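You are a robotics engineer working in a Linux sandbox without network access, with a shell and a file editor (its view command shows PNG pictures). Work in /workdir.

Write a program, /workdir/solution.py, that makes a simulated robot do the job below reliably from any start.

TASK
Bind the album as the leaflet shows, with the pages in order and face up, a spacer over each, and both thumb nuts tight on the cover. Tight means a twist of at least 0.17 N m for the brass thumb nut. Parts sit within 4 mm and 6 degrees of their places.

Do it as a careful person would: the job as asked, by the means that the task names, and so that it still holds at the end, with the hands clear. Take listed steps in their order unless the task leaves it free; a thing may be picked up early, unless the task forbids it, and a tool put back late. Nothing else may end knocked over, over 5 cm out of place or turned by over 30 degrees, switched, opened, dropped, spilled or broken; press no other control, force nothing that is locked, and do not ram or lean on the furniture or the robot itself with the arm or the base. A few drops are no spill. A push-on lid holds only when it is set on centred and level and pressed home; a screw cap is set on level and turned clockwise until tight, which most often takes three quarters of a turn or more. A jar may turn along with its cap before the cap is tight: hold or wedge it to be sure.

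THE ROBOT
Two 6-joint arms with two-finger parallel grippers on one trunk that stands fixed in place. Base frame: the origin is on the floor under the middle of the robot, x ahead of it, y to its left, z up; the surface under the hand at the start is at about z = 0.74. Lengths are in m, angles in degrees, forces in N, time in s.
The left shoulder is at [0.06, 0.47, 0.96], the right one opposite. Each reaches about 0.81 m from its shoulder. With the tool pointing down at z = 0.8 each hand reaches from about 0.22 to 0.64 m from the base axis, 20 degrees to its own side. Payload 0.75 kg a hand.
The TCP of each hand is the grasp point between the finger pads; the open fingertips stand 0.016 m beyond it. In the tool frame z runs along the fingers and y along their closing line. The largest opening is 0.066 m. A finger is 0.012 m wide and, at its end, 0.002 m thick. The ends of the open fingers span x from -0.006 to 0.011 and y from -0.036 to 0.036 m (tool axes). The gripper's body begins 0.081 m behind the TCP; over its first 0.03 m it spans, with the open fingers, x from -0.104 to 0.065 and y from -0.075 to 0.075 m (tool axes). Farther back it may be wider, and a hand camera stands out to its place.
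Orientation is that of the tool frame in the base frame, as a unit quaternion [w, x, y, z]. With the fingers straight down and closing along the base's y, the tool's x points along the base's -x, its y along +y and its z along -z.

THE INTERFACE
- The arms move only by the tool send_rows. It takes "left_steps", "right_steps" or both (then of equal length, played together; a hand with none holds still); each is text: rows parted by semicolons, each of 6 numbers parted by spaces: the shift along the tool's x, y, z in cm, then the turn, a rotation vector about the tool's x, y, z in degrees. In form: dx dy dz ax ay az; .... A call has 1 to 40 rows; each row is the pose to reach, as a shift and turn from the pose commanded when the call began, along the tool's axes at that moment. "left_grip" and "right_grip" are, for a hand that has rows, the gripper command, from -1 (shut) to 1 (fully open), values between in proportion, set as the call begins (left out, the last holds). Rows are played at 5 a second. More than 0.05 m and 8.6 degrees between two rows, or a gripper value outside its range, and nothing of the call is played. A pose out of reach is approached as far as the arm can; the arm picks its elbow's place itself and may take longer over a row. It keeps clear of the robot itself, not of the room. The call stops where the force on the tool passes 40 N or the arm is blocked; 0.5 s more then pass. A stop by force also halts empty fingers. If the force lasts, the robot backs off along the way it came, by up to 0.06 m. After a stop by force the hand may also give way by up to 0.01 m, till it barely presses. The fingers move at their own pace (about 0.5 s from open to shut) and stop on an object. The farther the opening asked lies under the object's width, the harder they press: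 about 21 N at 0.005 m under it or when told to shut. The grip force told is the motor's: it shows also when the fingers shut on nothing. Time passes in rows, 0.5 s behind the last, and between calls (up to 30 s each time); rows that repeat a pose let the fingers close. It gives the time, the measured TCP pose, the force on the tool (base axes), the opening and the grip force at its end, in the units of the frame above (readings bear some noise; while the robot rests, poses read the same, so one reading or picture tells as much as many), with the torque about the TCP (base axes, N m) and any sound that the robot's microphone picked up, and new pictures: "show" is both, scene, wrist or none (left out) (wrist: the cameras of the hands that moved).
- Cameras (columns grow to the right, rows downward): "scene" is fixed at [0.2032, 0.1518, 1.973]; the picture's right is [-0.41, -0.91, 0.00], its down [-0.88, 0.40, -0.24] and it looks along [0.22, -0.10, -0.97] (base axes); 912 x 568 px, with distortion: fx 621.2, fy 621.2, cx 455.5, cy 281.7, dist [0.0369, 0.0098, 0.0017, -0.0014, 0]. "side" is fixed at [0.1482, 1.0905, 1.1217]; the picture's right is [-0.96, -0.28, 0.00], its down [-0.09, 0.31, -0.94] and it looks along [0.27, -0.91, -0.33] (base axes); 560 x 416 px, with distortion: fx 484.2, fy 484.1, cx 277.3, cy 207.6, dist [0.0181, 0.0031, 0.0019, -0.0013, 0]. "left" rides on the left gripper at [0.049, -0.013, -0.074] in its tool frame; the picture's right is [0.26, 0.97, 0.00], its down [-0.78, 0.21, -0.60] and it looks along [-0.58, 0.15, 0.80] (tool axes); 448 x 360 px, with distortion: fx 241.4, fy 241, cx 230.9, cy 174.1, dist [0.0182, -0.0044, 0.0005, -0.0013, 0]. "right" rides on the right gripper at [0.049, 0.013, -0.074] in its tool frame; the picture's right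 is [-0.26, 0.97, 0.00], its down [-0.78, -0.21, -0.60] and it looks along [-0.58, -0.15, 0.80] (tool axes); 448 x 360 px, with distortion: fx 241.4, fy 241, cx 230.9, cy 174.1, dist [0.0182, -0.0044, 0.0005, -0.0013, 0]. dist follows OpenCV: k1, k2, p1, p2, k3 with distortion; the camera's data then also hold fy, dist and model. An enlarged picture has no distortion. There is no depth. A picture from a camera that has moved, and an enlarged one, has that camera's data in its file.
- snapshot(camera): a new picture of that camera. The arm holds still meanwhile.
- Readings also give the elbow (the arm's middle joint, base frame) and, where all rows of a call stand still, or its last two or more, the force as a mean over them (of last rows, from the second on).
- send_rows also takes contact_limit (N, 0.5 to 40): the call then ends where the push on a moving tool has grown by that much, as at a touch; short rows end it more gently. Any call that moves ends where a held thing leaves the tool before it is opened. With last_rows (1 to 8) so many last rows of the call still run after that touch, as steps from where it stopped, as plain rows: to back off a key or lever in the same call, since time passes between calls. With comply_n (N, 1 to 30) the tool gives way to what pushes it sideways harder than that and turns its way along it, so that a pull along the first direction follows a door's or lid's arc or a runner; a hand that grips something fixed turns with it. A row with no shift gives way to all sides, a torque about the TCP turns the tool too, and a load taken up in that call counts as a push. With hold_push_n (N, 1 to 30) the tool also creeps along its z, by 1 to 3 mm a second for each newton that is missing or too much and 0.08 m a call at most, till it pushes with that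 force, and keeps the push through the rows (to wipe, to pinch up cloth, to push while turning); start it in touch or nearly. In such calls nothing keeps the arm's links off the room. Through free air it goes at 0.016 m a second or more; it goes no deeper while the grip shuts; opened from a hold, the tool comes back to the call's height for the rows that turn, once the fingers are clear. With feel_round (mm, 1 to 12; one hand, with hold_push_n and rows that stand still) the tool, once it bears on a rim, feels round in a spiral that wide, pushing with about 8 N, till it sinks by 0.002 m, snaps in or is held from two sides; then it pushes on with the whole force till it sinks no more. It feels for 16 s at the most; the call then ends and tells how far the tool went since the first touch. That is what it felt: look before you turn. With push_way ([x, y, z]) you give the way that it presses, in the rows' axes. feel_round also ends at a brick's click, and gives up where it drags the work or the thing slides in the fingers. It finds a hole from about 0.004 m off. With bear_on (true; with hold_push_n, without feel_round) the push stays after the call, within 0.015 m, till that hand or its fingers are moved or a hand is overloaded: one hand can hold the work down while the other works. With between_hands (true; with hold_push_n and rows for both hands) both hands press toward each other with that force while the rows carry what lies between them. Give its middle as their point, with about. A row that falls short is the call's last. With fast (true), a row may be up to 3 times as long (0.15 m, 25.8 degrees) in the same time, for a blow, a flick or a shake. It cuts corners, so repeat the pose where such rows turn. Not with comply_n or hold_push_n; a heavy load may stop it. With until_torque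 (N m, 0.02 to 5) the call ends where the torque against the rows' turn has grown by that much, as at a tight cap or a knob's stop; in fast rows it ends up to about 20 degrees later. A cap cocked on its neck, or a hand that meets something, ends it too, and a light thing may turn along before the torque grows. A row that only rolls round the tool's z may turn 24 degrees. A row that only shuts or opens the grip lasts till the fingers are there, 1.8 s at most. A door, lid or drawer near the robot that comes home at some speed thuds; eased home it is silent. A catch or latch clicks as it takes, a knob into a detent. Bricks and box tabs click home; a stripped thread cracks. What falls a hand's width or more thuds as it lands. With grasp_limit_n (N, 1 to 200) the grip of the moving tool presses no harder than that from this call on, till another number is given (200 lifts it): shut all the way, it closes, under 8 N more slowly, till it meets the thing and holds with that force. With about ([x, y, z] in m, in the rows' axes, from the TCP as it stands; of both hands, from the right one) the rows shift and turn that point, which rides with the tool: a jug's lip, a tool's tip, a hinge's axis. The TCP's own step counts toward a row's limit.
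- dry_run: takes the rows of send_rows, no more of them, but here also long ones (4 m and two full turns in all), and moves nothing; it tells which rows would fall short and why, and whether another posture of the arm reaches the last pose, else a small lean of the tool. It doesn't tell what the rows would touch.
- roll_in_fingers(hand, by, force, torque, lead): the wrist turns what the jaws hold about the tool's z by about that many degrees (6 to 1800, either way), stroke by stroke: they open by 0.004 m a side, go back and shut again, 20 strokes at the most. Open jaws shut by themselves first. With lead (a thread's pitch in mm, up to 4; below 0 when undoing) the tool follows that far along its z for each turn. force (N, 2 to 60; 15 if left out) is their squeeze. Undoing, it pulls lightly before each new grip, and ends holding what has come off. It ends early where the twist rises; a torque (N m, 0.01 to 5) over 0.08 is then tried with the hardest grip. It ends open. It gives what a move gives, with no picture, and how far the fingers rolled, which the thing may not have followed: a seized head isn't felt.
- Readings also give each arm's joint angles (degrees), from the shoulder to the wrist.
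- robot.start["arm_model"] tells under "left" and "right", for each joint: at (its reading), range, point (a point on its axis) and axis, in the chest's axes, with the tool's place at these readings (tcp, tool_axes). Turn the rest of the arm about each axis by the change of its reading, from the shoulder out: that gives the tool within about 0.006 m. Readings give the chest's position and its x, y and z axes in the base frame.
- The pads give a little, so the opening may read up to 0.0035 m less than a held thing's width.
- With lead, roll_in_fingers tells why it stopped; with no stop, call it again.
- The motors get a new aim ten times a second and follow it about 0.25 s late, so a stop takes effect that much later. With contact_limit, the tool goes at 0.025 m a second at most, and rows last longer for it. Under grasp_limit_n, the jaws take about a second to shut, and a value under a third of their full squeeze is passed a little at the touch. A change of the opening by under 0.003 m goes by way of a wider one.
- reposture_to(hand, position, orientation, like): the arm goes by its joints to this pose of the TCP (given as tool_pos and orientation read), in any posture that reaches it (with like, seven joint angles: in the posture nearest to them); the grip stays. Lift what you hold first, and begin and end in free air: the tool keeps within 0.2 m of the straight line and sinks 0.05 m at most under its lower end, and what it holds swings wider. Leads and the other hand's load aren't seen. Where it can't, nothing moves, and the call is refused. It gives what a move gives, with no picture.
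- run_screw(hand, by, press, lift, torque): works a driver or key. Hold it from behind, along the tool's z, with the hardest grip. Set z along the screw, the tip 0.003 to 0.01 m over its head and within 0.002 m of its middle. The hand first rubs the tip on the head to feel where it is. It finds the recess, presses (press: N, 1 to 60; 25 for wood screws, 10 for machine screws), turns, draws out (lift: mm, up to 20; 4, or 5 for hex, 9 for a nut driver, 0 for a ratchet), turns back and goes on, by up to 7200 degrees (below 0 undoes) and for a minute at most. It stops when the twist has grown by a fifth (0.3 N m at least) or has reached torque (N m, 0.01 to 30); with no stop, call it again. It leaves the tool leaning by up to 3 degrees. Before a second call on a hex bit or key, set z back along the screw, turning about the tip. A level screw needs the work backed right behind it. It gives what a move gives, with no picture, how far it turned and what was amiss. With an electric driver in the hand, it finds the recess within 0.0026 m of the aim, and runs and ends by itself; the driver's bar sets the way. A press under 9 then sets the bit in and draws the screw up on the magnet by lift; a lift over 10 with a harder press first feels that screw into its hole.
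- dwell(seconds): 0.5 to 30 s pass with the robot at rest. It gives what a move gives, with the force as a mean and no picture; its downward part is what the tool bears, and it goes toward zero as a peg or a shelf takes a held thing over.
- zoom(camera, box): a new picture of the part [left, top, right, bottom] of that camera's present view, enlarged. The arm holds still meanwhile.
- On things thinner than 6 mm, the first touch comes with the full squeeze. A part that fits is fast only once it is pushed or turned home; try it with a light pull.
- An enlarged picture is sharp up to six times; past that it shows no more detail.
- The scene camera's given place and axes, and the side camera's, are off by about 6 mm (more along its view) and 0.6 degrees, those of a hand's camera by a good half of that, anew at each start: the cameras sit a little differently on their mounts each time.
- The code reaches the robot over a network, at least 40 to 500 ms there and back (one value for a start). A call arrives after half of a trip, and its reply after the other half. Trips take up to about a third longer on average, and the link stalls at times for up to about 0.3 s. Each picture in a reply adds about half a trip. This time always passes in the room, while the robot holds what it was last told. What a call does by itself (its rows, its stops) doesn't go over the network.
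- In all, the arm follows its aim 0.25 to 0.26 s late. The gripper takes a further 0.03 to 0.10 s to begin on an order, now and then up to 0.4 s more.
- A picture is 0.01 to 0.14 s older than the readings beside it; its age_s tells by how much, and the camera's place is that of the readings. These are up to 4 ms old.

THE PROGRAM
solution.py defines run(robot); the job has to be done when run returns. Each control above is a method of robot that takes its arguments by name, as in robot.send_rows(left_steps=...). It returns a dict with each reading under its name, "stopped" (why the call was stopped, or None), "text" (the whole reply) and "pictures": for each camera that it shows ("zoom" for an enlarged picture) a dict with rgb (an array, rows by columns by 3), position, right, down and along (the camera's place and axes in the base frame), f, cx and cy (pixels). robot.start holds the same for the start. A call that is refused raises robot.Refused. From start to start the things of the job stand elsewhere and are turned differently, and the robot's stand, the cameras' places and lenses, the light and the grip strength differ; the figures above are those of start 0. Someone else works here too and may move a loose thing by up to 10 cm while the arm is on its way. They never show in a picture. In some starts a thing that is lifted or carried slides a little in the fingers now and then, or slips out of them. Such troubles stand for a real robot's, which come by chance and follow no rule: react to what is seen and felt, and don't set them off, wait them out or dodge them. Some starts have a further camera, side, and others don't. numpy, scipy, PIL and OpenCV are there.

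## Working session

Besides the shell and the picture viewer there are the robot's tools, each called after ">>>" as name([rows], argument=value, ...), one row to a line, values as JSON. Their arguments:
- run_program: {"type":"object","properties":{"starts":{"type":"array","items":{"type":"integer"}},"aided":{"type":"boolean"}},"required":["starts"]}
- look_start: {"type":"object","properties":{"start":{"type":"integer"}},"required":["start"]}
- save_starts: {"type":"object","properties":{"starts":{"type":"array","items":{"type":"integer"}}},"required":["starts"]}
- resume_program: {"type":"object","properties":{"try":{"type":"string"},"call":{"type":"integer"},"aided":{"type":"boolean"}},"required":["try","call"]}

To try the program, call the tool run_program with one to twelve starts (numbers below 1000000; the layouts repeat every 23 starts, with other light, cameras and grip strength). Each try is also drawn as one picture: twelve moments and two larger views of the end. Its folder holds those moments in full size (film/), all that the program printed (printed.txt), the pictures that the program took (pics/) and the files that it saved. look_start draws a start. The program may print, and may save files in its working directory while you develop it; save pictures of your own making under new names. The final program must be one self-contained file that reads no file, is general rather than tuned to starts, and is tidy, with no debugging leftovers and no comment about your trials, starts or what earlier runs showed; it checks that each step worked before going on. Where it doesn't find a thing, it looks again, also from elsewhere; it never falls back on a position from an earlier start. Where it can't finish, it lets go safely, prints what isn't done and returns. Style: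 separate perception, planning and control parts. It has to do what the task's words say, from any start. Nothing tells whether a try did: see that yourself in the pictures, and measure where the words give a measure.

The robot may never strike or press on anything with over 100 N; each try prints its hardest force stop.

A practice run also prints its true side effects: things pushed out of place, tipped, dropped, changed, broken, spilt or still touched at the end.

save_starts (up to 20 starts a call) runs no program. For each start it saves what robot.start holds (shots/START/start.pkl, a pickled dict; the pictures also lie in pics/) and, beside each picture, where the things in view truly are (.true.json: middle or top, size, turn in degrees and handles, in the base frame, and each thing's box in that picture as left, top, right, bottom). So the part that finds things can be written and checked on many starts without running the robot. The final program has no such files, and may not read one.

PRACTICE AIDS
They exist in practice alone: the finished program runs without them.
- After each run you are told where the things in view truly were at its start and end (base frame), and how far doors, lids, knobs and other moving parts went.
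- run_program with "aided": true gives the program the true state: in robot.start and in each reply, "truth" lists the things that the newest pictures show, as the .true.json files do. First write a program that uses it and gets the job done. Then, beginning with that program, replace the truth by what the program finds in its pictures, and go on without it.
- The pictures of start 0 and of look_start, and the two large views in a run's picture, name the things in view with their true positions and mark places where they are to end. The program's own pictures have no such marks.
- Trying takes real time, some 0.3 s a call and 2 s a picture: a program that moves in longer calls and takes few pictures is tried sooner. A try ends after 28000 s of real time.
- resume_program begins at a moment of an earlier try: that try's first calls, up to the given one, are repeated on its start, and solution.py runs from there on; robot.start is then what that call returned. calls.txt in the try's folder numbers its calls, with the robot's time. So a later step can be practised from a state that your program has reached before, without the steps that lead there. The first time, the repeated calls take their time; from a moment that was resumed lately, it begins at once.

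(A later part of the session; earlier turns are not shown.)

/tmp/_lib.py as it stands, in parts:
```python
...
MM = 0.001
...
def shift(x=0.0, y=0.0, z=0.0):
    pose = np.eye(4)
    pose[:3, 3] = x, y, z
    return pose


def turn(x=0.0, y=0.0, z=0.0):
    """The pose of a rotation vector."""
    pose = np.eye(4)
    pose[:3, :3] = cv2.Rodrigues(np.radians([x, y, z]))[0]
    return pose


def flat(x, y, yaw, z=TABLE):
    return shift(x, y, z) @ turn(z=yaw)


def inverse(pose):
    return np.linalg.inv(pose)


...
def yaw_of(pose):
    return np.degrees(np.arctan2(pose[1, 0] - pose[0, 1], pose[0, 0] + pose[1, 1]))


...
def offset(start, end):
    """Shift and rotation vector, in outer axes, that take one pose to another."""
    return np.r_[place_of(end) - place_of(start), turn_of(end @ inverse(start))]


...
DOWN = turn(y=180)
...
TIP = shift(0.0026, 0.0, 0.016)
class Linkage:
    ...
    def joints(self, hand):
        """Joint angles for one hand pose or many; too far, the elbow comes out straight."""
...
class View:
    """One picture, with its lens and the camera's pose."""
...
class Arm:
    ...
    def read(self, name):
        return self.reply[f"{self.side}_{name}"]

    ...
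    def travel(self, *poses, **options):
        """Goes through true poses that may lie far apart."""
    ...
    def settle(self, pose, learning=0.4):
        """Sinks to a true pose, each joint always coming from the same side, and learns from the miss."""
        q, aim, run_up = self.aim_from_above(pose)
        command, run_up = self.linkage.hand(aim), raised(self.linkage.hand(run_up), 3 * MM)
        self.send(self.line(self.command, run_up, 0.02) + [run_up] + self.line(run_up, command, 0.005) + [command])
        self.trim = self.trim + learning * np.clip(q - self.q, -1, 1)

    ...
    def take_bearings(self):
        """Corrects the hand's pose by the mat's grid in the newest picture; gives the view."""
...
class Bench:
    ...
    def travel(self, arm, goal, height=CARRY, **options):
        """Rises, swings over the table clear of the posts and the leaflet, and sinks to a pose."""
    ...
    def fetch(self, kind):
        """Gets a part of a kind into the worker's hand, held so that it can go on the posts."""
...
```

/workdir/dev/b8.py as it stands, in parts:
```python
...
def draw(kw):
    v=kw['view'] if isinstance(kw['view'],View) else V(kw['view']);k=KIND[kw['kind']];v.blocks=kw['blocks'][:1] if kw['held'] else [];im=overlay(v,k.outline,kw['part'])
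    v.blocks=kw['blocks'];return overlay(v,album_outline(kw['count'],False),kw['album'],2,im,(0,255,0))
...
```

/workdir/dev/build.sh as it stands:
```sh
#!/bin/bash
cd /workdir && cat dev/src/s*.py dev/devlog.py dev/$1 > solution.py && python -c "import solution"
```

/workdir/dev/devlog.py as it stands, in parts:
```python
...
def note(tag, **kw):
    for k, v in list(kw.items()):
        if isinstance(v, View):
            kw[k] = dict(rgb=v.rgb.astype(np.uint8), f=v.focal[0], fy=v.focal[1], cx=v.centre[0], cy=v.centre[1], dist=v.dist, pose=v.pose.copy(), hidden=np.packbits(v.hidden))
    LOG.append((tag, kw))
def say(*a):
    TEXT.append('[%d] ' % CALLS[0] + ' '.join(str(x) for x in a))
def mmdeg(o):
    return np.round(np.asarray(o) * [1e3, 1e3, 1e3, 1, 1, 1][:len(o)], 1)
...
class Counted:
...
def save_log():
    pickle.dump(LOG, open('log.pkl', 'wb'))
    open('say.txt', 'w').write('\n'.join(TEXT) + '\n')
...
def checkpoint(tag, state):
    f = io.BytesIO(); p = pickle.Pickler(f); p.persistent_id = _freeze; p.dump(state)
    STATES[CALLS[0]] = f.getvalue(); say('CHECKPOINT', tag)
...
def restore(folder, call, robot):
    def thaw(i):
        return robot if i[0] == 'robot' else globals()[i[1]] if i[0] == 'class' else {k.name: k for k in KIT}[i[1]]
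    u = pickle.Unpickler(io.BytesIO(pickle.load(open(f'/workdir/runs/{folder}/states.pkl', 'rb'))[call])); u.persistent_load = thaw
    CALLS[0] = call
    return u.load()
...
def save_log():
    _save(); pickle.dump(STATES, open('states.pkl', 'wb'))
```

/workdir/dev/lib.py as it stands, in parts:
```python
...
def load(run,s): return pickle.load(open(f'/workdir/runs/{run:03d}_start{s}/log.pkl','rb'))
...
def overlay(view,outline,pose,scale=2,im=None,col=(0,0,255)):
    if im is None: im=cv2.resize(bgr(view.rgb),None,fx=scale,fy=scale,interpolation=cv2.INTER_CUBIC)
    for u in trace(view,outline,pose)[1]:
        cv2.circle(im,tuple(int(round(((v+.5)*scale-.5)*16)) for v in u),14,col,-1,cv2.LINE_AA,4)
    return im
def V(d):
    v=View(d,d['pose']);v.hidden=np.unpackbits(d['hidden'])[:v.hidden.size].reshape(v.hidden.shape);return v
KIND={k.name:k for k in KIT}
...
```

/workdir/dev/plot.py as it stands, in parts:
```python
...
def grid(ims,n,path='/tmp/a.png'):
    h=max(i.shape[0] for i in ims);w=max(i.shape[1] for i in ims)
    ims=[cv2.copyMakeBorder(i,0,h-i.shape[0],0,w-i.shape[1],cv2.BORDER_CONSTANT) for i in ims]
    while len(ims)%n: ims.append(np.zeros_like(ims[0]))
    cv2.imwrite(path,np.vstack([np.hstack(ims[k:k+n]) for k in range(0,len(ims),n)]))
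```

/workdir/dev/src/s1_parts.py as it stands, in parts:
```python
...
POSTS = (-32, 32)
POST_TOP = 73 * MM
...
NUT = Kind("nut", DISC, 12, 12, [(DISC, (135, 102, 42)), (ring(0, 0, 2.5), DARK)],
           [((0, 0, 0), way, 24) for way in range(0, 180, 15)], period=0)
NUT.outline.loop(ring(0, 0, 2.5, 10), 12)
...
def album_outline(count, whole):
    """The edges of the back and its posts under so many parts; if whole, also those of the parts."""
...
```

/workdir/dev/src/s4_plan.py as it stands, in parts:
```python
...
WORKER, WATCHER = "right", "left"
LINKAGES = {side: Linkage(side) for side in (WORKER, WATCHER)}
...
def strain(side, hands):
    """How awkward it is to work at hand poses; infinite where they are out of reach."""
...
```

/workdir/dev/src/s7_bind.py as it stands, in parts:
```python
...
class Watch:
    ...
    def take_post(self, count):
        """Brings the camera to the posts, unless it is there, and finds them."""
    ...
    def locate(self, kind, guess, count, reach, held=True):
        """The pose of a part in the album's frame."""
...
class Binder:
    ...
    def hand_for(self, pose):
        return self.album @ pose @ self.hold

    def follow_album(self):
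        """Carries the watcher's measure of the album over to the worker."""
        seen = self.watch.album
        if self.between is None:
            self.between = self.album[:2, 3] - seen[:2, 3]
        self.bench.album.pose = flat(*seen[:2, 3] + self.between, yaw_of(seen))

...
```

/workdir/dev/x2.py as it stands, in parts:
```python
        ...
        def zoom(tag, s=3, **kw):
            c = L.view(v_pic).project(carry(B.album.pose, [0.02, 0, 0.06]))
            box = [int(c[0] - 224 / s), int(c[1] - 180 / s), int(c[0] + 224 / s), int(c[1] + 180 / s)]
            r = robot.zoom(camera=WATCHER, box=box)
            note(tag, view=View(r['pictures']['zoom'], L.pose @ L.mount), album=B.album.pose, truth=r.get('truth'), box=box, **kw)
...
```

```bash
cd /workdir/dev; cat lib.py b5.py b8.py simplan.py; cat x1.py x2.py; ls ../runs | tail -12; cut -c1-230 ../runs/022_start2/say.txt | tail -70
```

```text
import glob,re,os
_src=''.join(open(f).read() for f in sorted(glob.glob('/workdir/dev/src/s*.py')))
open('/tmp/_lib.py','w').write(_src)
exec(compile(_src,'/tmp/_lib.py','exec'))
import pickle,time
from plot import grid,panel
def load(run,s): return pickle.load(open(f'/workdir/runs/{run:03d}_start{s}/log.pkl','rb'))
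def bgr(a): return np.clip(a[...,::-1],0,255).astype(np.uint8).copy()
def overlay(view,outline,pose,scale=2,im=None,col=(0,0,255)):
    if im is None: im=cv2.resize(bgr(view.rgb),None,fx=scale,fy=scale,interpolation=cv2.INTER_CUBIC)
    for u in trace(view,outline,pose)[1]:
        cv2.circle(im,tuple(int(round(((v+.5)*scale-.5)*16)) for v in u),14,col,-1,cv2.LINE_AA,4)
    return im
def V(d):
    v=View(d,d['pose']);v.hidden=np.unpackbits(d['hidden'])[:v.hidden.size].reshape(v.hidden.shape);return v
KIND={k.name:k for k in KIT}
def say(*a):pass
def note(*a,**k):pass
def mmdeg(o): return np.round(np.asarray(o) * [1e3, 1e3, 1e3, 1, 1, 1][:len(o)], 1)
np.set_printoptions(suppress=True, linewidth=200)
from b8 import *
S=[kw for t,kw in load(int(sys.argv[1]),int(sys.argv[2])) if t=='sight']
grid([draw(S[int(i)]) for i in sys.argv[3:]],2)
# refit logged watcher pictures with the present code
from lib import *
import sys,types,lib
def refit(run,s,only=None):
  W=Watch.__new__(Watch);out=[];fresh=True
  for i,kw in enumerate([kw for t,kw in load(run,s) if t=='sight']):
    if only and i not in only: continue
    v=V(kw['view']);v.hidden[:]=0;W.close_up=lambda:v
    count=kw['count'] if 'count' in kw else int(np.argmin([abs(level_of(n)-kw['top']-0.0005) for n in range(12)]))
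    W.album=kw['before'] if fresh or only else W.album
    if fresh and 'count' not in kw: W.find_album(v,count,16*MM);v.blocks=[];kw['guess']=inverse(W.album)@kw['part']
    elif 'count' not in kw: kw['guess']=inverse(W.album)@kw['part']
    fresh=False
    W.bench=types.SimpleNamespace(arms={WORKER:types.SimpleNamespace(reading=None)})
    lib.note=lambda t,**k:out.append(k)
    W.locate(KIND[kw['kind']],kw['guess'],count,8*MM,kw['held'])
  return out
def draw(kw):
    v=kw['view'] if isinstance(kw['view'],View) else V(kw['view']);k=KIND[kw['kind']];v.blocks=kw['blocks'][:1] if kw['held'] else [];im=overlay(v,k.outline,kw['part'])
    v.blocks=kw['blocks'];return overlay(v,album_outline(kw['count'],False),kw['album'],2,im,(0,255,0))
if __name__=='__main__':
  lib.say=lambda *a:print(*a)
  o=refit(int(sys.argv[1]),int(sys.argv[2]))
  if len(sys.argv)>3: grid([draw(o[int(i)]) for i in sys.argv[3:]],2)
# planner only, on the true layouts
from lib import *
import lib,sys
from layouts import things as tr
from a21 import kind_of,truth_pose
out=[]
lib.say=lambda *a: out.append(' '.join(map(str,a)))
for s in (map(int,sys.argv[1:]) if len(sys.argv)>1 else range(23)):
    st=pickle.load(open(f'../shots/{s}/start.pkl','rb'))
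    class R: start=st
    B=Bench(R);v=View(st['pictures']['scene']);v.pose=pose_from_grid(v);B.table=Table(v)
    B.things=[Thing(kind_of(t['name']),truth_pose(t)) for t in tr(s) if 'leaf' not in t['name']];B.planner=Planner(B.table,B.things)
    B.pick=lambda *a:None
    def place(arm,thing,grasp,pose): thing.pose=pose; out.append(f'{thing.kind.name[:3]}:{arm.side[0]}{grasp.tilt}'+('!' if grasp.askew else ''))
    B.place=place;out.clear();t0=time.time()
    try:
        B.set_out_back();out.append('|')
        for k in STACK+[NUT,NUT]:
            if not any(t.kind is k for t in B.things): out.append('(no %s)'%k.name);continue
            th,g,_=B.fetch(k);B.things.remove(th);out.append(f'+{g.tilt or ""}')
    except Trouble as e: out.append('TROUBLE '+str(e))
    print(s,np.round([B.table.near,B.table.leaflet[:,0].min()],2),None if B.album is None else (np.round(B.album.pose[:2,3],2),round(yaw_of(B.album.pose))),round(time.time()-t0),' '.join(o for o in out if len(sys.argv)>1 or not o.startswith(('hop','fetch'))),flush=True)

def tilt_for(arm, point, yaws):
    best = None
    for yaw in yaws:
        for tilt in range(-35, 26, 5):
            pose = shift(*point) @ turn(z=yaw) @ turn(y=tilt) @ DOWN
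            s = min(arm.linkage.slack(pose), arm.linkage.slack(raised(pose, 0.08)))
            if s > 3:
                c = abs(tilt) + abs(arm.linkage.joints(pose)[5]) / 40
                if best is None or c < best[0]: best = (c, pose, tilt)
    return best
def run(robot):
    arms = {s: Arm(robot, s) for s in ('left', 'right')}
    for s, m in (('left', 1), ('right', -1)):
        arms[s].reposture(shift(0.40, 0.47 * m, 1.15) @ turn(y=-80) @ DOWN)
        r = robot.zoom(camera=s, box=[110, 60, 350, 253]); note('fingers', side=s, pic=r['pictures']['zoom'], opening=arms[s].read('opening'))
        arms[s].reposture(shift(0.10, 0.80 * m, 1.0) @ turn(z=90 * m) @ DOWN)
    r = robot.snapshot(camera='scene'); note('scene', pic=r['pictures']['scene'], truth=r['truth'])
    truth = r['truth']
    for t in truth: print(t['name'], t['centre'], t['yaw'])
    for s, m in (('left', 1), ('right', -1)):
        A = arms[s]; nsp = 0
        for t in truth:
            n = t['name']; c = t['centre']
            if 'leaf' in n or (c[1] > 0) != (m > 0): continue
            if 'spacer' in n:
                nsp += 1
                if nsp > 2: continue
            P = flat(c[0], c[1], t['yaw'])
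            if 'page' in n: g, yaws = [0.0175, 0, 0.003], (0, 180, 60, 120, 240, 300)
            elif 'cover' in n: g, yaws = [0.01, 0, 0.005], (0, 180)
            elif 'spacer' in n: g, yaws = [0, 0, 0.001], (90, 270)
            elif 'nut' in n: g, yaws = [0, 0, 0.001], range(0, 360, 20)
            else: g, yaws = [-0.062, 0.032, 0.05], range(0, 360, 20)
            b = tilt_for(A, carry(P, g), [t['yaw'] + y for y in yaws])
            if b is None: print('no reach', n); continue
            up = raised(A.pose, 0.9 - A.pose[2, 3])
            A.travel(up, raised(b[1], 0.9 - b[1][2, 3]))
            for h in (0.08, 0.03):
                goal = raised(b[1], h + (0.01 if 'back' in n else 0))
                r = A.move(goal, show='wrist')
                note('look', side=s, pic=r['pictures'][s], truth=t, reading=A.reading, opening=A.read('opening'), h=h, goal=goal, q=A.q)
                print(n, 'tilt', b[2], np.round(offset(goal, A.reading) * [1e3, 1e3, 1e3, 1, 1, 1], 1), r['stopped'])
        if s == 'right':
            G = shift(0.42, -0.25, 0.86) @ turn(z=90) @ DOWN
            A.travel(raised(A.pose, 0.9 - A.pose[2, 3]), G)
            rng = np.random.default_rng(1)
            for k in range(14):
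                pt = lambda: carry(A.reading, [-0.086, 0, 0])
                goal = pt() + np.r_[rng.normal(0, 1.5, 2), -rng.uniform(0, 3)] * MM; out = []
                for i in range(4):
                    A.nudge(goal - pt(), pt()); out.append(np.round((pt() - goal) * 1e3, 1))
                print(*out)
        A.travel(raised(A.pose, 0.9 - A.pose[2, 3]), shift(0.10, 0.80 * m, 1.0) @ turn(z=90 * m) @ DOWN)
    save_log()

def tr(r, word):
    return [(t['name'], t['centre'], t['yaw']) for t in r.get('truth', []) if word in t['name']]
def run(robot):
    robot = Counted(robot)
    try:
        B = Bench(robot); B.set_up()
        say('table', B.table.near, B.table.left, B.table.right)
        B.set_out_back()
        checkpoint('back', B)
        W, L = B.arms[WORKER], B.arms[WATCHER]
        thing, grasp, hold = B.fetch(PAGES[0])
        say('hold', mmdeg(offset(grasp.hold, hold)))
        checkpoint('picked', (B, thing, grasp, hold))
        hand = watch_pose(B.album.pose)[0]
        B.travel(L, hand, show='wrist')
        v = L.take_bearings(); note('watch', view=v, album=B.album.pose, truth=L.reply.get('truth'))
        say('watch grid', v.gridded, mmdeg(L.error))
        L.move(hand, show='wrist')
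        v = L.take_bearings(); note('watch', view=v, album=B.album.pose, truth=L.reply.get('truth'))
        def zoom(tag, s=3, **kw):
            c = L.view(v_pic).project(carry(B.album.pose, [0.02, 0, 0.06]))
            box = [int(c[0] - 224 / s), int(c[1] - 180 / s), int(c[0] + 224 / s), int(c[1] + 180 / s)]
            r = robot.zoom(camera=WATCHER, box=box)
            note(tag, view=View(r['pictures']['zoom'], L.pose @ L.mount), album=B.album.pose, truth=r.get('truth'), box=box, **kw)
        v_pic = L.reply['pictures'][WATCHER]
        zoom('zoom')
        goal = raised(B.album.pose, POST_TOP + 0.03) @ hold
        B.travel(W, goal, height=0.11, show='wrist')
        note('hover', view=W.take_bearings(), hold=hold, truth=W.reply.get('truth'))
        for h in (0.025, 0.012):
            W.move(raised(B.album.pose, POST_TOP + h) @ hold)
            zoom('zoom', part=W.pose @ inverse(hold)); zoom('zoom', 2, part=W.pose @ inverse(hold))
        checkpoint('hover', (B, thing, grasp, hold))
        r = robot.snapshot(camera='scene'); say(tr(r, 'back'), tr(r, 'orange'), B.album.pose[:3, 3], yaw_of(B.album.pose))
    except Exception:
        say(traceback.format_exc())
    save_log()
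013_start9
014_start2
014_start3
015_start2
015_start3
016_start2
017_start2
018_start2
019_start2
020_start2
021_start2
022_start2
[264] hop spacer right tilt 26 [ 0.562 -0.075] -> [ 0.442 -0.558] -120 []
[266] look right spacer grid True match 0.74 share 1.00 moved [-9.  -8.4  0.2  0.  -0.  -0.1] err [ 3.  -0.7 -1.8  3. ]
[267] look right spacer grid True match 0.69 share 0.99 moved [ 0.1 -0.4 -0.2  0.   0.   0.1] err [ 2.8 -0.8 -2.   3.1]
[268] above off [ 0.9  1.8  2.3  0.  -0.1  0.2]
[269] grasp off [ 1.2  1.4  2.2 -0.  -0.1  0.1]
[270] closed 0.0211 32.8 off [ 2.5  1.9  2.6  0.2 -0.5  0. ]
[272] placed 0.0207 [-2.2  0.2  3.2  0.2  0.6  0.3]
[274] fetch spacer tilt 0 cost 0.9
[275] look right spacer grid True match 0.53 share 0.66 moved [-28.    3.    0.1  -0.    0.   20.8] err [-0.1 -1.5 -0.6  3.2]
[276] look right spacer grid True match 0.66 share 0.77 moved [-0.2 -0.   0.1 -0.  -0.   0.1] err [-0.  -1.  -0.7  3.4]
[277] above off [ 0.4 -1.2  0.3  0.   0.1  0.1]
[278] grasp off [ 0.1 -0.6 -0.5  0.   0.1  0. ]
[279] closed 0.0211 33.6 off [ 0.4 -0.1 -0.7  0.  -0.   0. ]
[281] post True 0.88 [ 5.5 -2.9  0.7  2.8] [-11.2   4.2   0.1  -0.    0.1  -0.2]
[282] sight spacer share 0.65 0.76 rel [ 3.5   7.32 86.45  0.24  0.37  1.05] surprise [0.1 3.2 0.1 0.2 0.3 0.6] album [ 0.2 -0.9 -0.4 -0.4  0.2 -0.1] rough [-0.  -0.  -0.1]
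[284] sight spacer share 0.60 0.87 rel [-1.52 -0.78 82.25 -0.12  0.29 -0.68] surprise [-2.3 -0.5  2.5 -0.1  0.1 -0.5] album [ 0.2 -0.5 -0.6 -0.  -0.2  0.2] rough [-0.  -0.3 -0.4]
[285]   settle [-0.26 -0.27  0.16 -0.   -0.06  0.12]
[286]   settle [-1.07 -0.06 -0.24 -0.    0.06 -0.22]
[287]   settle [-0.25  0.8   0.15 -0.12 -0.06  0.24]
[288]   settle [-0.69 -0.29  0.35 -0.12  0.06  0.01]
[289]   settle [ 0.53 -0.82 -0.55 -0.12 -0.06  0.12]
[290]   settle [ 0.16  0.58  0.67  0.23 -0.05  0.01]
[291]   settle [ 0.23  0.09  0.15 -0.12  0.06 -0.22]
[293] sight spacer share 0.64 0.77 rel [ 1.14  3.42 74.02  0.24  0.05 -0.29] surprise [ 1.5  2.9 -0.6  0.1 -0.   0. ] album [ 0.4  0.5  0.3  0.1  0.1 -0. ] rough [-0.1 -0.2 -0.3]
[295] sight spacer share 0.60 0.81 rel [-0.81  1.06 79.5   0.14 -0.05  0.1 ] surprise [-0.3  0.2  0.1  0.   0.  -0.2] album [-0.   0.1  0.   0.  -0.  -0. ] rough [-0.1 -0.3 -0.3]
[296]   settle [ 0.99 -0.36 -0.94 -0.2   0.06 -0.36]
[297]   settle [ 0.04 -0.15  0.4   0.14  0.06  0.1 ]
[299] sight spacer share 0.62 0.86 rel [-0.85  3.49 74.82  0.26  0.31  0.15] surprise [-0.4  3.4  0.9 -0.1  0.1  0.2] album [ 0.3 -0.2 -0.5 -0.1 -0.1  0. ] rough [-0.  -0.2 -0.2]
[301] sight spacer share 0.66 0.76 rel [-0.41 -0.31 78.23  0.27  0.03 -0.09] surprise [ 0.2  0.5 -0.6  0.1 -0.1 -0. ] album [-0.2  0.6  0.7  0.1  0.1 -0.1] rough [-0.  -0.2 -0.2]
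[302]   settle [ 0.51 -0.45 -0.75 -0.19 -0.09 -0.09]
[303]   settle [ 1.   -0.76 -0.35 -0.19  0.03 -0.2 ]
[304]   settle [ 0.2   0.74  0.21  0.15  0.03 -0.09]
[305]   settle [-0.57  0.05  0.51  0.15  0.03  0.26]
[306]   settle [ 0.29 -0.85 -0.75 -0.19 -0.09  0.02]
[307]   settle [-0.52  0.65  0.41  0.15  0.03  0.03]
[308]   settle [-0.05  0.49  0.27 -0.08  0.14  0.03]
[310] sight spacer share 0.64 0.87 rel [-0.47  3.7  75.35  0.15  0.34 -0.22] surprise [-0.5  2.8  0.9 -0.   0.2 -0.1] album [ 0.1 -0.2 -0.7 -0.1 -0.   0. ] rough [-0.1 -0.2 -0.2]
[312] sight spacer share 0.58 0.82 rel [ 0.33 -1.99 78.21 -0.02 -0.14 -0.21] surprise [-0.2 -1.4 -0.3  0.1 -0.   0.1] album [-0.1  0.4  0.5  0.1  0.  -0.1] rough [-0.1 -0.2 -0.2]
[313]   settle [-0.31  0.75  0.44  0.09  0.2   0.26]
[314]   settle [-0.01 -0.01 -0.31 -0.13 -0.14  0.14]
[316] sight spacer share 0.64 0.88 rel [-1.84  3.65 75.6  -0.08  0.2  -0.43] surprise [-0.2  2.8  0.7 -0.1  0.1 -0.6] album [ 0.4  0.  -0.5 -0.1 -0.1  0.1] rough [-0.  -0.2 -0.3]
[318] sight spacer share 0.70 0.75 rel [-0.27  4.79 78.37 -0.05 -0.01  0.1 ] surprise [ 0.2  3.7 -0.8  0.  -0.1  0.1] album [-0.1  0.6  0.8  0.1  0.  -0.1] rough [-0.  -0.2 -0.2]
[319]   settle [-0.07  0.21  0.7   0.07 -0.12 -0.02]
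[321] sight spacer share 0.67 0.86 rel [-0.86  3.49 75.77  0.14  0.28  0.22] surprise [-0.3  2.4  0.9 -0.   0.2  0.3] album [ 0.3 -0.3 -0.7 -0.2 -0.1  0. ] rough [-0.  -0.1 -0.2]
[323] sight spacer share 0.89 0.84 rel [ 3.1   3.06 76.7   0.17 -0.24  0.14] surprise [ 2.4  3.8 -1.5  0.2 -0.1  0.2] album [-0.2  0.2  0.3 -0.   0.2 -0.2] rough [-0.1 -0.2 -0.2]
[324]   settle [ 0.51 -0.23  0.14  0.05  0.11  0.03]
[325]   settle [-0.92 -0.08  0.39  0.16  0.22  0.26]
[326]   settle [-0.61  0.11  0.89  0.16  0.22  0.03]
[327]   settle [ 0.28  0.44 -0.   -0.06 -0.12 -0.2 ]
[328]   settle [ 0.16 -0.03  0.34  0.04  0.1   0.15]
[330] sight spacer share 0.87 0.81 rel [-0.54 -0.59 68.4   0.1   0.03  0.16] surprise [-0.2 -0.1  0.2 -0.1 -0.1  0. ] album [ 0.5 -0.6 -0.2  0.  -0.1  0.1] rough [-0.2 -0.  -0. ]
[330] CHECKPOINT threaded spacer
[332] sight spacer share 0.86 0.78 rel [-1.59 -0.83 52.97 -0.01 -0.01 -0.23] surprise [-0.1 -0.1  0.   0.2 -0.  -0.2] album [-0.1  0.1  0.1  0.   0.1 -0. ] rough [-0.2  0.   0. ]
[336] sight spacer share 0.95 0.79 rel [-0.51  0.4  51.32  0.    0.04 -0.15] surprise [-0.5  0.4  0.3  0.   0.  -0.1] album [-0.1  0.2  0.3  0.2 -0.1  0.1] rough [-0.1 -0.1 -0.1]
[336] CHECKPOINT done spacer
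[336] fetch cover tilt 0 cost 2.9
[337] look right cover grid True match 0.87 share 0.91 moved [-11.   -1.7  -0.2   0.   -0.2  -0.1] err [ 0.2 -1.1 -1.2  3.4]
[338] look right cover grid True match 0.87 share 0.87 moved [-0.  -0.6 -0.1  0.  -0.1  0.1] err [ 0.1 -0.8 -1.1  3.6]
[339] above off [ 1.1 -1.3  0.6  0.   0.3  0.2]
[340] grasp off [ 0.7 -0.8  0.8  0.1 -0.   0.1]
[341] closed 0.0331 32.8 off [-0.3 -0.9  0.4  0.1  0.2 -0.1]
[343] sight cover share 0.93 0.80 rel [ 3.67  5.2  87.17  0.32  0.87 -0.35] surprise [-1.  -1.6  3.   0.5  1.2 -0.1] album [ 0.   0.4  0.5 -0.2 -0.   0. ] rough [-0.  -0.  -0.1]
[345] sight cover share 0.83 0.82 rel [ 0.18  0.11 79.22 -0.24 -0.54 -0.17] surprise [-0.1  0.1  0.3 -0.3 -0.4 -0.2] album [ 0.2 -0.4 -0.4  0.1 -0.2  0.2] rough [ 0.1 -0.  -0. ]
[346]   settle [ 0.26 -0.06 -1.1  -0.17  0.03 -0.08]
[348] sight cover share 0.78 0.77 rel [-0.87 -0.08 67.49  0.04  0.33 -0.08] surprise [ 0.1 -0.3 -0.3  0.1  0.1  0.1] album [ 0.   0.3  0.3 -0.   0.  -0. ] rough [-0.2  0.1  0. ]
[348] CHECKPOINT threaded cover
[350] sight cover share 0.81 0.79 rel [-0.96 -0.31 62.72  0.2   0.47  0.14] surprise [ 0.  -0.1  0.1  0.2  0.1  0.2] album [-0.  -0.2 -0.3 -0.   0.1 -0.1] rough [-0.2  0.1  0. ]
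[354] sight cover share 0.95 0.84 rel [-1.29  0.04 60.48 -0.    0.68  0.64] surprise [-1.3  0.   0.5 -0.   0.7  0.6] album [-0.1 -1.4 -0.4  0.  -0.1  0. ] rough [-0.  0. -0.]
[354] CHECKPOINT done cover
[354] real 539.1165742874146
```

```bash
cd /workdir/dev; python - <<'E'
from lib import *
S=[kw for t,kw in load(22,2) if t=='sight']
for i,k in enumerate(S): print(i,k['kind'],k['count'],end='; ')
E
python b5.py 22 2 28 29 30 31
```

```text
0 purple page 4; 1 purple page 4; 2 purple page 4; 3 purple page 4; 4 purple page 4; 5 spacer 5; 6 spacer 5; 7 spacer 5; 8 spacer 5; 9 spacer 5; 10 yellow page 6; 11 yellow page 6; 12 yellow page 6; 13 yellow page 6; 14 yellow page 6; 15 spacer 7; 16 spacer 7; 17 spacer 7; 18 spacer 7; 19 spacer 7; 20 pink page 8; 21 pink page 8; 22 pink page 8; 23 pink page 8; 24 pink page 8; 25 spacer 9; 26 spacer 9; 27 spacer 9; 28 spacer 9; 29 spacer 9; 30 spacer 9; 31 spacer 9; 32 spacer 9; 33 spacer 9; 34 spacer 9; 35 spacer 9; 36 spacer 9; 37 spacer 9; 38 spacer 9; 39 spacer 9; 40 cover 10; 41 cover 10; 42 cover 10; 43 cover 10; 44 cover 10; 
```

View /tmp/a.png

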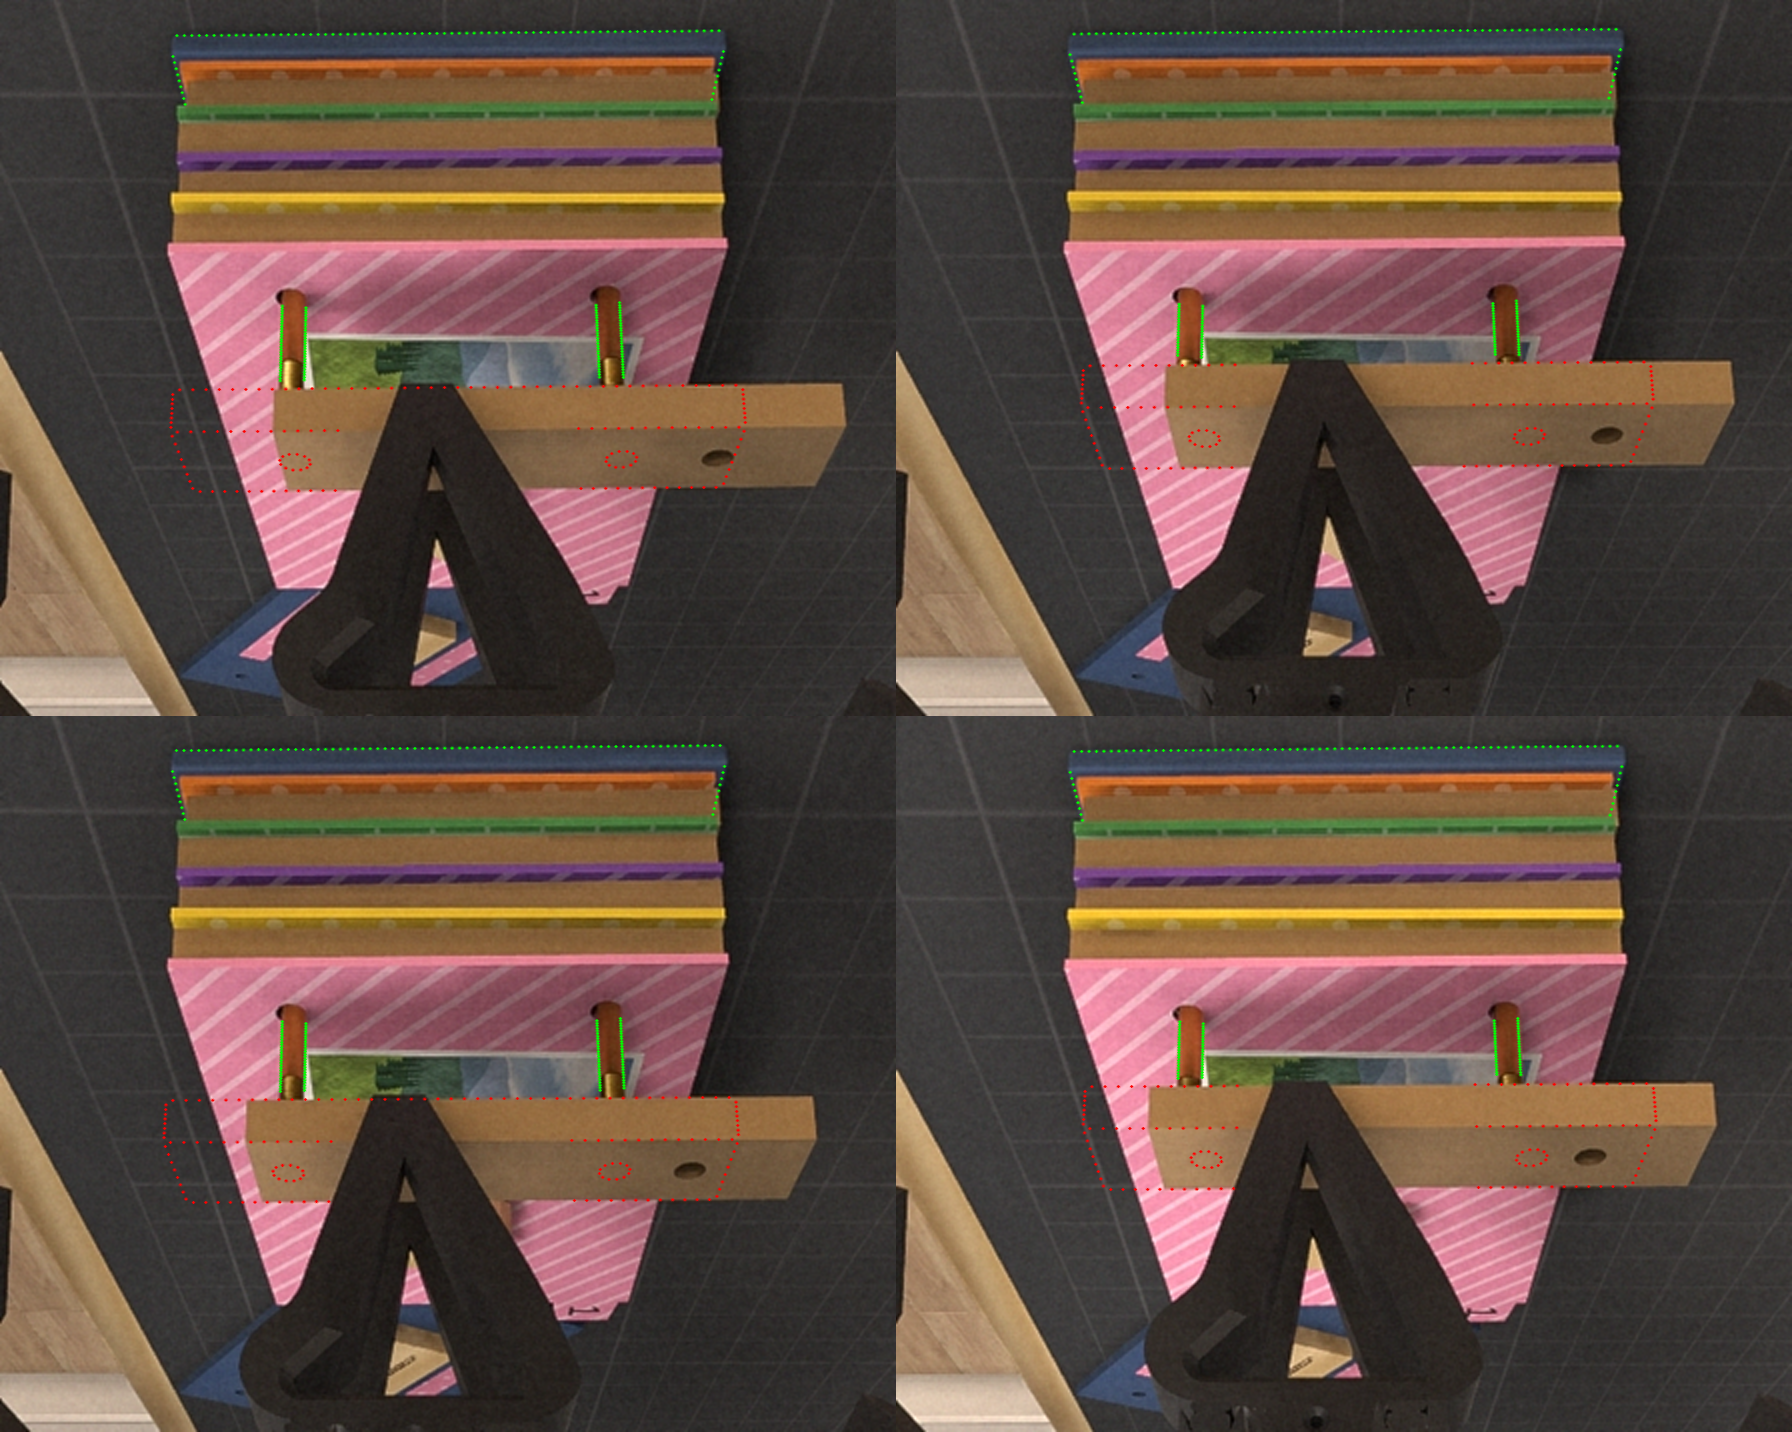

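```bash
cd /workdir/dev; cat b1.py; python - <<'E'
from lib import *
S=[kw for t,kw in load(22,2) if t=='look']
ims=[]
for k in S[-6:-2]:
    v=V(k['view']);im=overlay(v,KIND[k['kind']].outline,k['pose']);im=overlay(v,KIND[k['kind']].outline,k['before'],2,im,(255,0,0));ims.append(im)
grid(ims,2)
E
```

```text
from lib import *
import sys
run=int(sys.argv[1]);ims=[]
for s in map(int,sys.argv[2:]):
    for t,kw in load(run,s):
        if t=='look':
            v=V(kw['view']);im=overlay(v,KIND[kw['kind']].outline,kw['pose'],1);overlay(v,KIND[kw['kind']].outline,kw['before'],1,im,(0,255,0));ims.append(im)
grid(ims[-12:],3)
```

View /tmp/a.png

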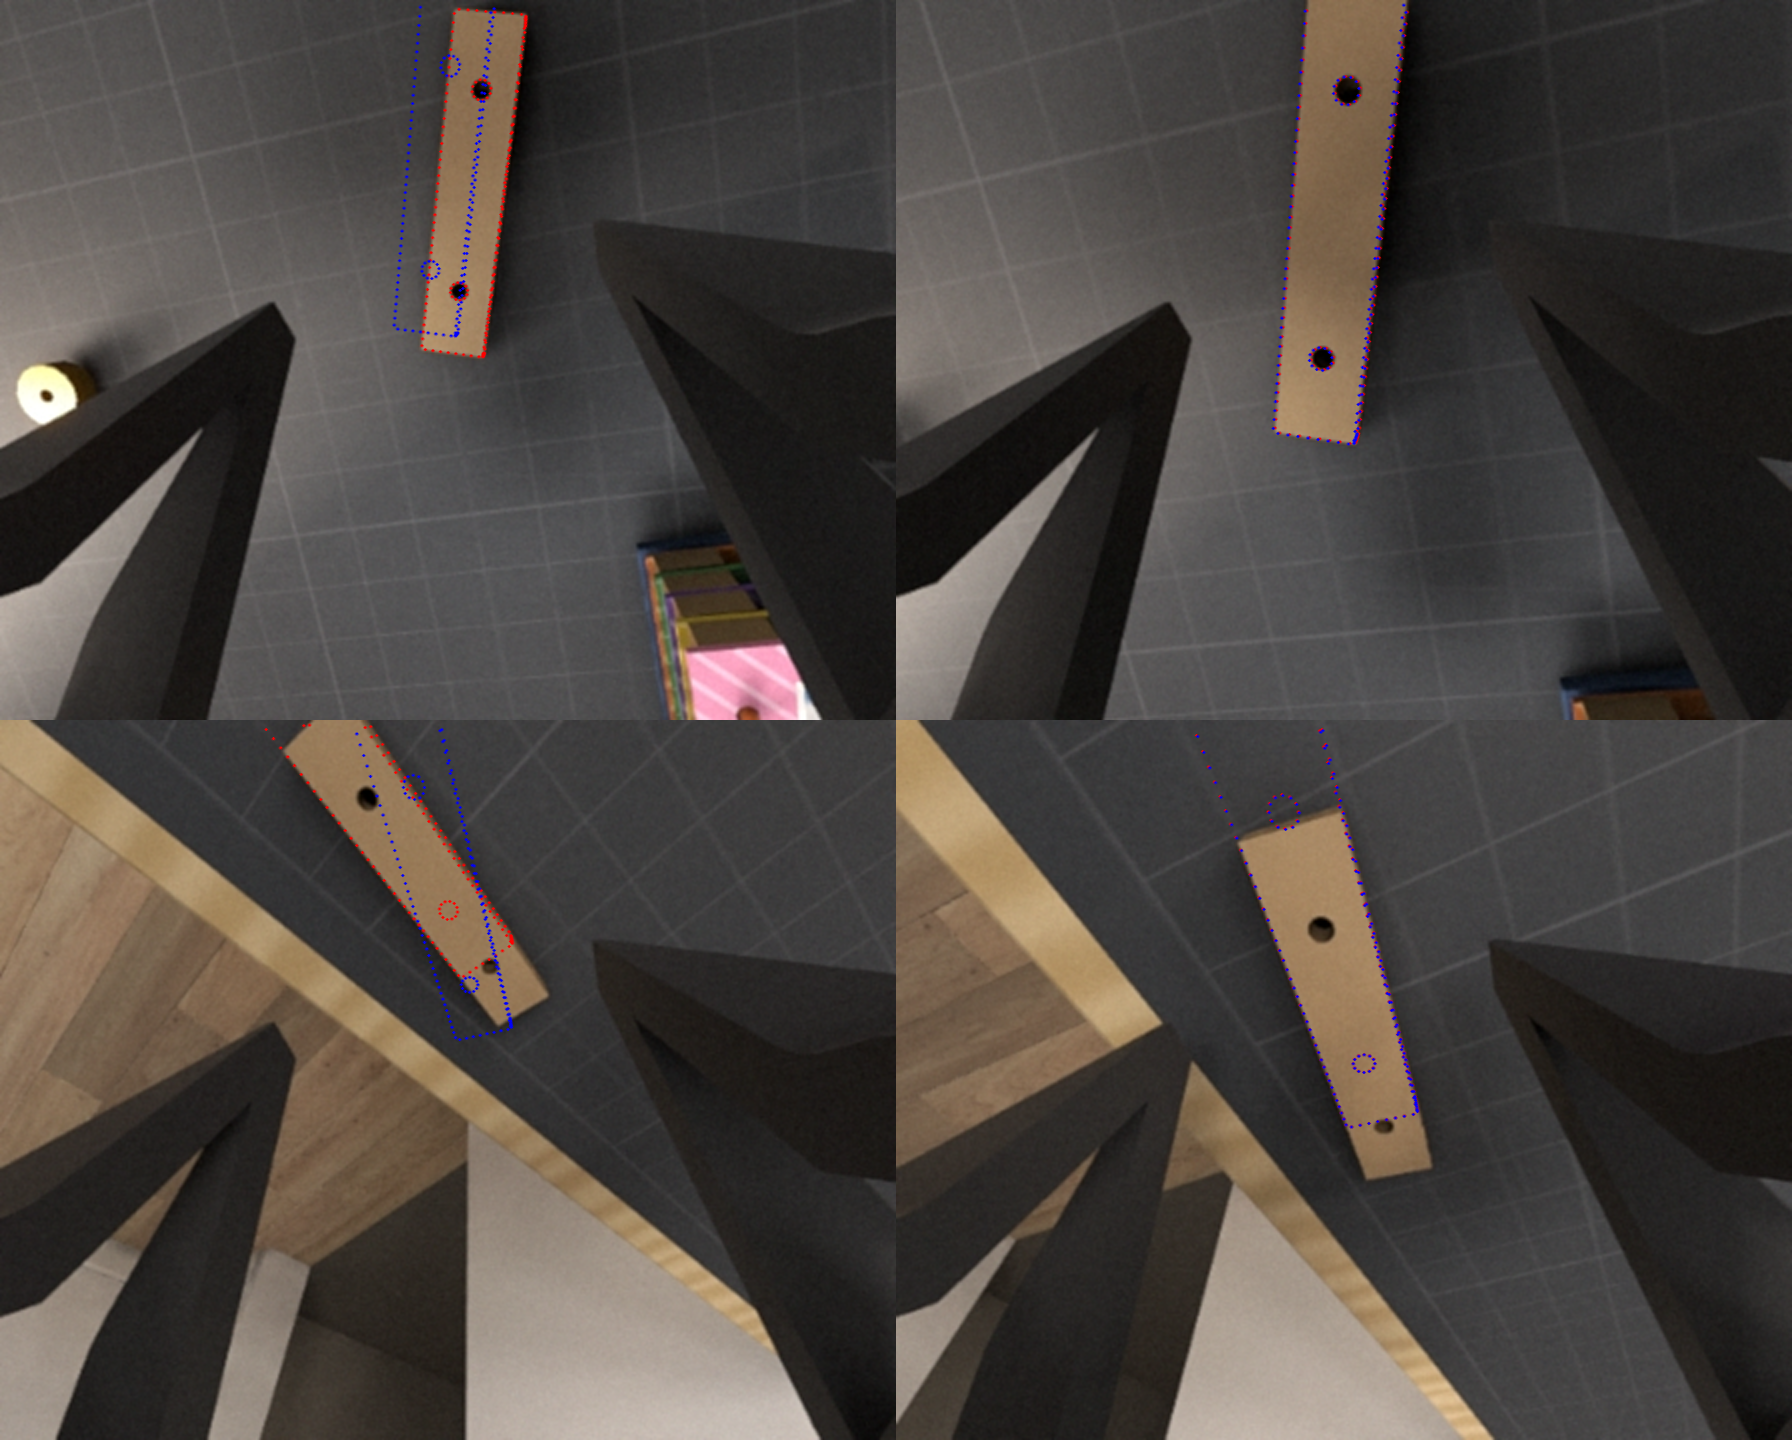

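```bash
cd /workdir/dev; python - <<'E'
import re
p='src/s1_parts.py';s=open(p).read()
s=s.replace('[((0, 0, 0), way, 24) for way in range(0, 180, 15)], period=0)','[((0, 0, 2), way, 24) for way in range(0, 180, 15)], period=0)')
open(p,'w').write(s)
p='src/s4_plan.py';s=open(p).read()
s=s.replace('''turn(y=tilt) @ DOWN
''','''turn(y=tilt) @ DOWN
        if kind is NUT:
            self.hold = self.hold @ shift(x=TIP[0, 3])
''')
open(p,'w').write(s)
E
cat > x4.py <<'E'

def tr(r, word):
    return [(t['name'], {k: v for k, v in t.items() if k not in ('name', 'box')}) for t in r.get('truth', []) if word in t['name']]
def run(robot):
    robot = Counted(robot); t0 = time.time()
    try:
        b = restore('022_start2', 354, robot); B = b.bench; A = b.arm
        thing, grasp, b.hold = B.fetch(NUT)
        say('hold', mmdeg(offset(grasp.hold, b.hold)))
        post = shift(0, POSTS[0] * MM)
        ways = [flat(0, 0, a, 0) @ grasp.hold for a in range(0, 360, 1)]
        best = []
        for flip in (90, 270):
            a = flip - yaw_of(b.hold @ inverse(DOWN))
            h = turn(z=a) @ b.hold
            best.append((strain(WORKER, b.album @ post @ shift(z=0.07) @ h), flip, h))
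            say('flip', flip, best[-1][0], LINKAGES[WORKER].joints(b.album @ post @ shift(z=0.07) @ h))
        b.hold = min(best, key=lambda w: w[0])[2]
        B.travel(A, b.hand_for(post @ shift(z=POST_TOP + 0.02)), show='wrist')
        v = A.take_bearings(); note('own', view=v, album=b.album, nut=A.pose @ inverse(b.hold), truth=A.reply.get('truth'))
        b.watch.take_post(b.count); b.follow_album()
        checkpoint('hover', (b, thing, grasp))
        for h in (0.012, 0.005):
            A.settle(b.hand_for(post @ shift(*-b.bias) @ shift(z=POST_TOP + h)), 0.8)
            r = robot.zoom(camera=WORKER, box=[110, 60, 350, 253])
            note('ownzoom', view=View(r['pictures']['zoom'], A.pose @ A.mount), album=b.album, nut=A.pose @ inverse(b.hold), truth=r.get('truth'))
            say(tr(r, 'nut'), tr(r, 'back'), tr(r, 'cover'))
            b.watch.locate(NUT, shift(*b.bias) @ b.held, b.count, 6 * MM, held=False)
        checkpoint('hover2', (b, thing, grasp))
    except Exception:
        say(traceback.format_exc())
    say('real', time.time() - t0)
    save_log()
E
./build.sh x4.py
```

```text
(no output)
```

>>> resume_program(try="022_start2", call=354, aided=true)

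```text
start 2: the program ran to its end; ended at 791 s after 14 calls; force stops 0; side effects: album nut is still touched; picture: runs/023_start2/film.png
truly, at the start (base frame, m): album back middle [0.384, 0.013, 0.777], turned -101.0 degrees; orange album page middle [0.286, 0.199, 0.745], turned -89.0 degrees; album spacer middle [0.525, -0.14, 0.744], turned 94.0 degrees; green album page middle [0.318, -0.204, 0.745], turned -76.0 degrees; album spacer middle [0.495, -0.203, 0.744], turned -97.0 degrees; purple album page middle [0.57, 0.49, 0.745], turned 119.0 degrees; album spacer middle [0.485, -0.266, 0.744], turned -80.0 degrees; yellow album page middle [0.316, 0.431, 0.745], turned -91.0 degrees; album spacer middle [0.551, -0.077, 0.744], turned -107.0 degrees; pink album page middle [0.487, 0.223, 0.745], turned -73.0 degrees; album spacer middle [0.48, -0.394, 0.744], turned -163.0 degrees; album cover middle [0.326, -0.425, 0.747], turned 58.0 degrees; brass thumb nut middle [0.509, 0.096, 0.746], turned -37.0 degrees; brass thumb nut middle [0.281, 0.043, 0.746], turned 38.0 degrees
truly, at the end (base frame, m): album back middle [0.359, -0.194, 0.777], turned -89.0 degrees; orange album page middle [0.358, -0.201, 0.75], turned -89.0 degrees; album spacer middle [0.357, -0.133, 0.784], turned -89.0 degrees; green album page middle [0.358, -0.201, 0.761], turned -89.0 degrees; album spacer middle [0.358, -0.132, 0.773], turned 91.0 degrees; purple album page middle [0.359, -0.201, 0.772], turned -89.0 degrees; album spacer middle [0.357, -0.132, 0.762], turned 91.0 degrees; yellow album page middle [0.358, -0.201, 0.782], turned -90.0 degrees; album spacer middle [0.358, -0.133, 0.795], turned 91.0 degrees; pink album page middle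 [0.358, -0.201, 0.793], turned -89.0 degrees; album spacer middle [0.358, -0.132, 0.751], turned 91.0 degrees; album cover middle [0.36, -0.195, 0.806], turned -88.0 degrees; brass thumb nut middle [0.509, 0.096, 0.746], turned -37.0 degrees; brass thumb nut middle [0.324, -0.135, 0.822], turned -53.0 degrees; album leaflet middle [0.778, 0.038, 0.873], turned -79.0 degrees
```

```bash
cd /workdir/dev; cut -c1-700 ../runs/023_start2/say.txt; python - <<'E'
from b8 import *
L=load(23,2)
ims=[]
for t,k in L:
    if t in('own','ownzoom'):
        v=V(k['view']);im=overlay(v,NUT.outline,k['nut']);im=overlay(v,album_outline(11,False),k['album'],2,im,(0,255,0));ims.append(im)
    if t=='sight': ims.append(draw(k))
grid(ims[:4],2)
E
```

```text
[354] fetch nut tilt 0 cost 1.9
[356] look right nut grid True match 0.84 share 0.87 moved [-7.5 -6.1 -0.   0.  -0.   0. ] err [-0.1  0.1 -1.8  2.5]
[357] look right nut grid True match 0.74 share 0.85 moved [-0. -0.  0.  0. -0. -0.] err [ 0.6  0.1 -1.7  2.7]
[358] above off [ 1.3 -1.9  1.3 -0.2 -0.   0. ]
[359] grasp off [ 2.3  0.4  2.7  0.3 -0.2  0. ]
[360] closed 0.0226 33.1 off [ 1.3  0.8  2.   0.3 -0.2 -0. ]
[360] hold [ 1.3  0.8  2.   0.3 -0.2 -0. ]
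[360] flip 90 0.4659331869455698 [50.73983849 25.51300408 99.98549411 -0.44037777 54.40457106 50.05700416]
[360] flip 270 0.8686805418614804 [  50.77102455   25.77207174   99.53157918    0.43831704   54.79467569 -130.42083468]
[362] post True 0.89 [ 5.6 -3.   0.7  2.8] [-11.5   3.7  -0.2   0.2   0.1   0.5]
[362] CHECKPOINT hover
[364] [('brass thumb nut', {'centre': [0.509, 0.096, 0.746], 'size': [0.024, 0.024, 0.012], 'yaw': -37.0, 'tilt': 0, 'foot_top_z': [0.74, 0.752]}), ('brass thumb nut', {'centre': [0.323, -0.134, 0.83], 'size': [0.024, 0.024, 0.012], 'yaw': -53.0, 'tilt': 0, 'foot_top_z': [0.824, 0.836]})] [('album back', {'centre': [0.359, -0.194, 0.777], 'size': [0.156, 0.112, 0.073], 'yaw': -89.0, 'tilt': 0, 'foot_top_z': [0.74, 0.813]})] [('album cover', {'centre': [0.36, -0.195, 0.806], 'size': [0.156, 0.112, 0.014], 'yaw': -88.0, 'tilt': 0, 'foot_top_z': [0.798, 0.813]})]
[365] sight nut share 0.55 0.80 rel [  0.22 -34.98  88.97  -0.54   0.39  -0.16] surprise [ 1.2 -3.2  2.6 -0.6  0.1  0. ] album [ 1.1 -2.4 -1.8 -0.2 -0.4 -0. ] rough [0. 0. 0.]
[367] [('brass thumb nut', {'centre': [0.509, 0.096, 0.746], 'size': [0.024, 0.024, 0.012], 'yaw': -37.0, 'tilt': 0, 'foot_top_z': [0.74, 0.752]}), ('brass thumb nut', {'centre': [0.324, -0.135, 0.822], 'size': [0.024, 0.024, 0.012], 'yaw': -53.0, 'tilt': 1, 'foot_top_z': [0.815, 0.828]})] [('album back', {'centre': [0.359, -0.194, 0.777], 'size': [0.156, 0.112, 0.073], 'yaw': -89.0, 'tilt': 0, 'foot_top_z': [0.74, 0.813]})] [('album cover', {'centre': [0.36, -0.195, 0.806], 'size': [0.156, 0.112, 0.014], 'yaw': -88.0, 'tilt': 0, 'foot_top_z': [0.798, 0.813]})]
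[368] sight nut share 0.50 0.78 rel [  4.28 -35.12  77.83  -0.04   0.23   0.24] surprise [ 4.  -3.9  0.4 -0.1  0.4 -0. ] album [-0.1  0.4  0.3 -0.   0.   0. ] rough [ 0.1  0.  -0. ]
[368] CHECKPOINT hover2
[368] real 24.895010471343994
```

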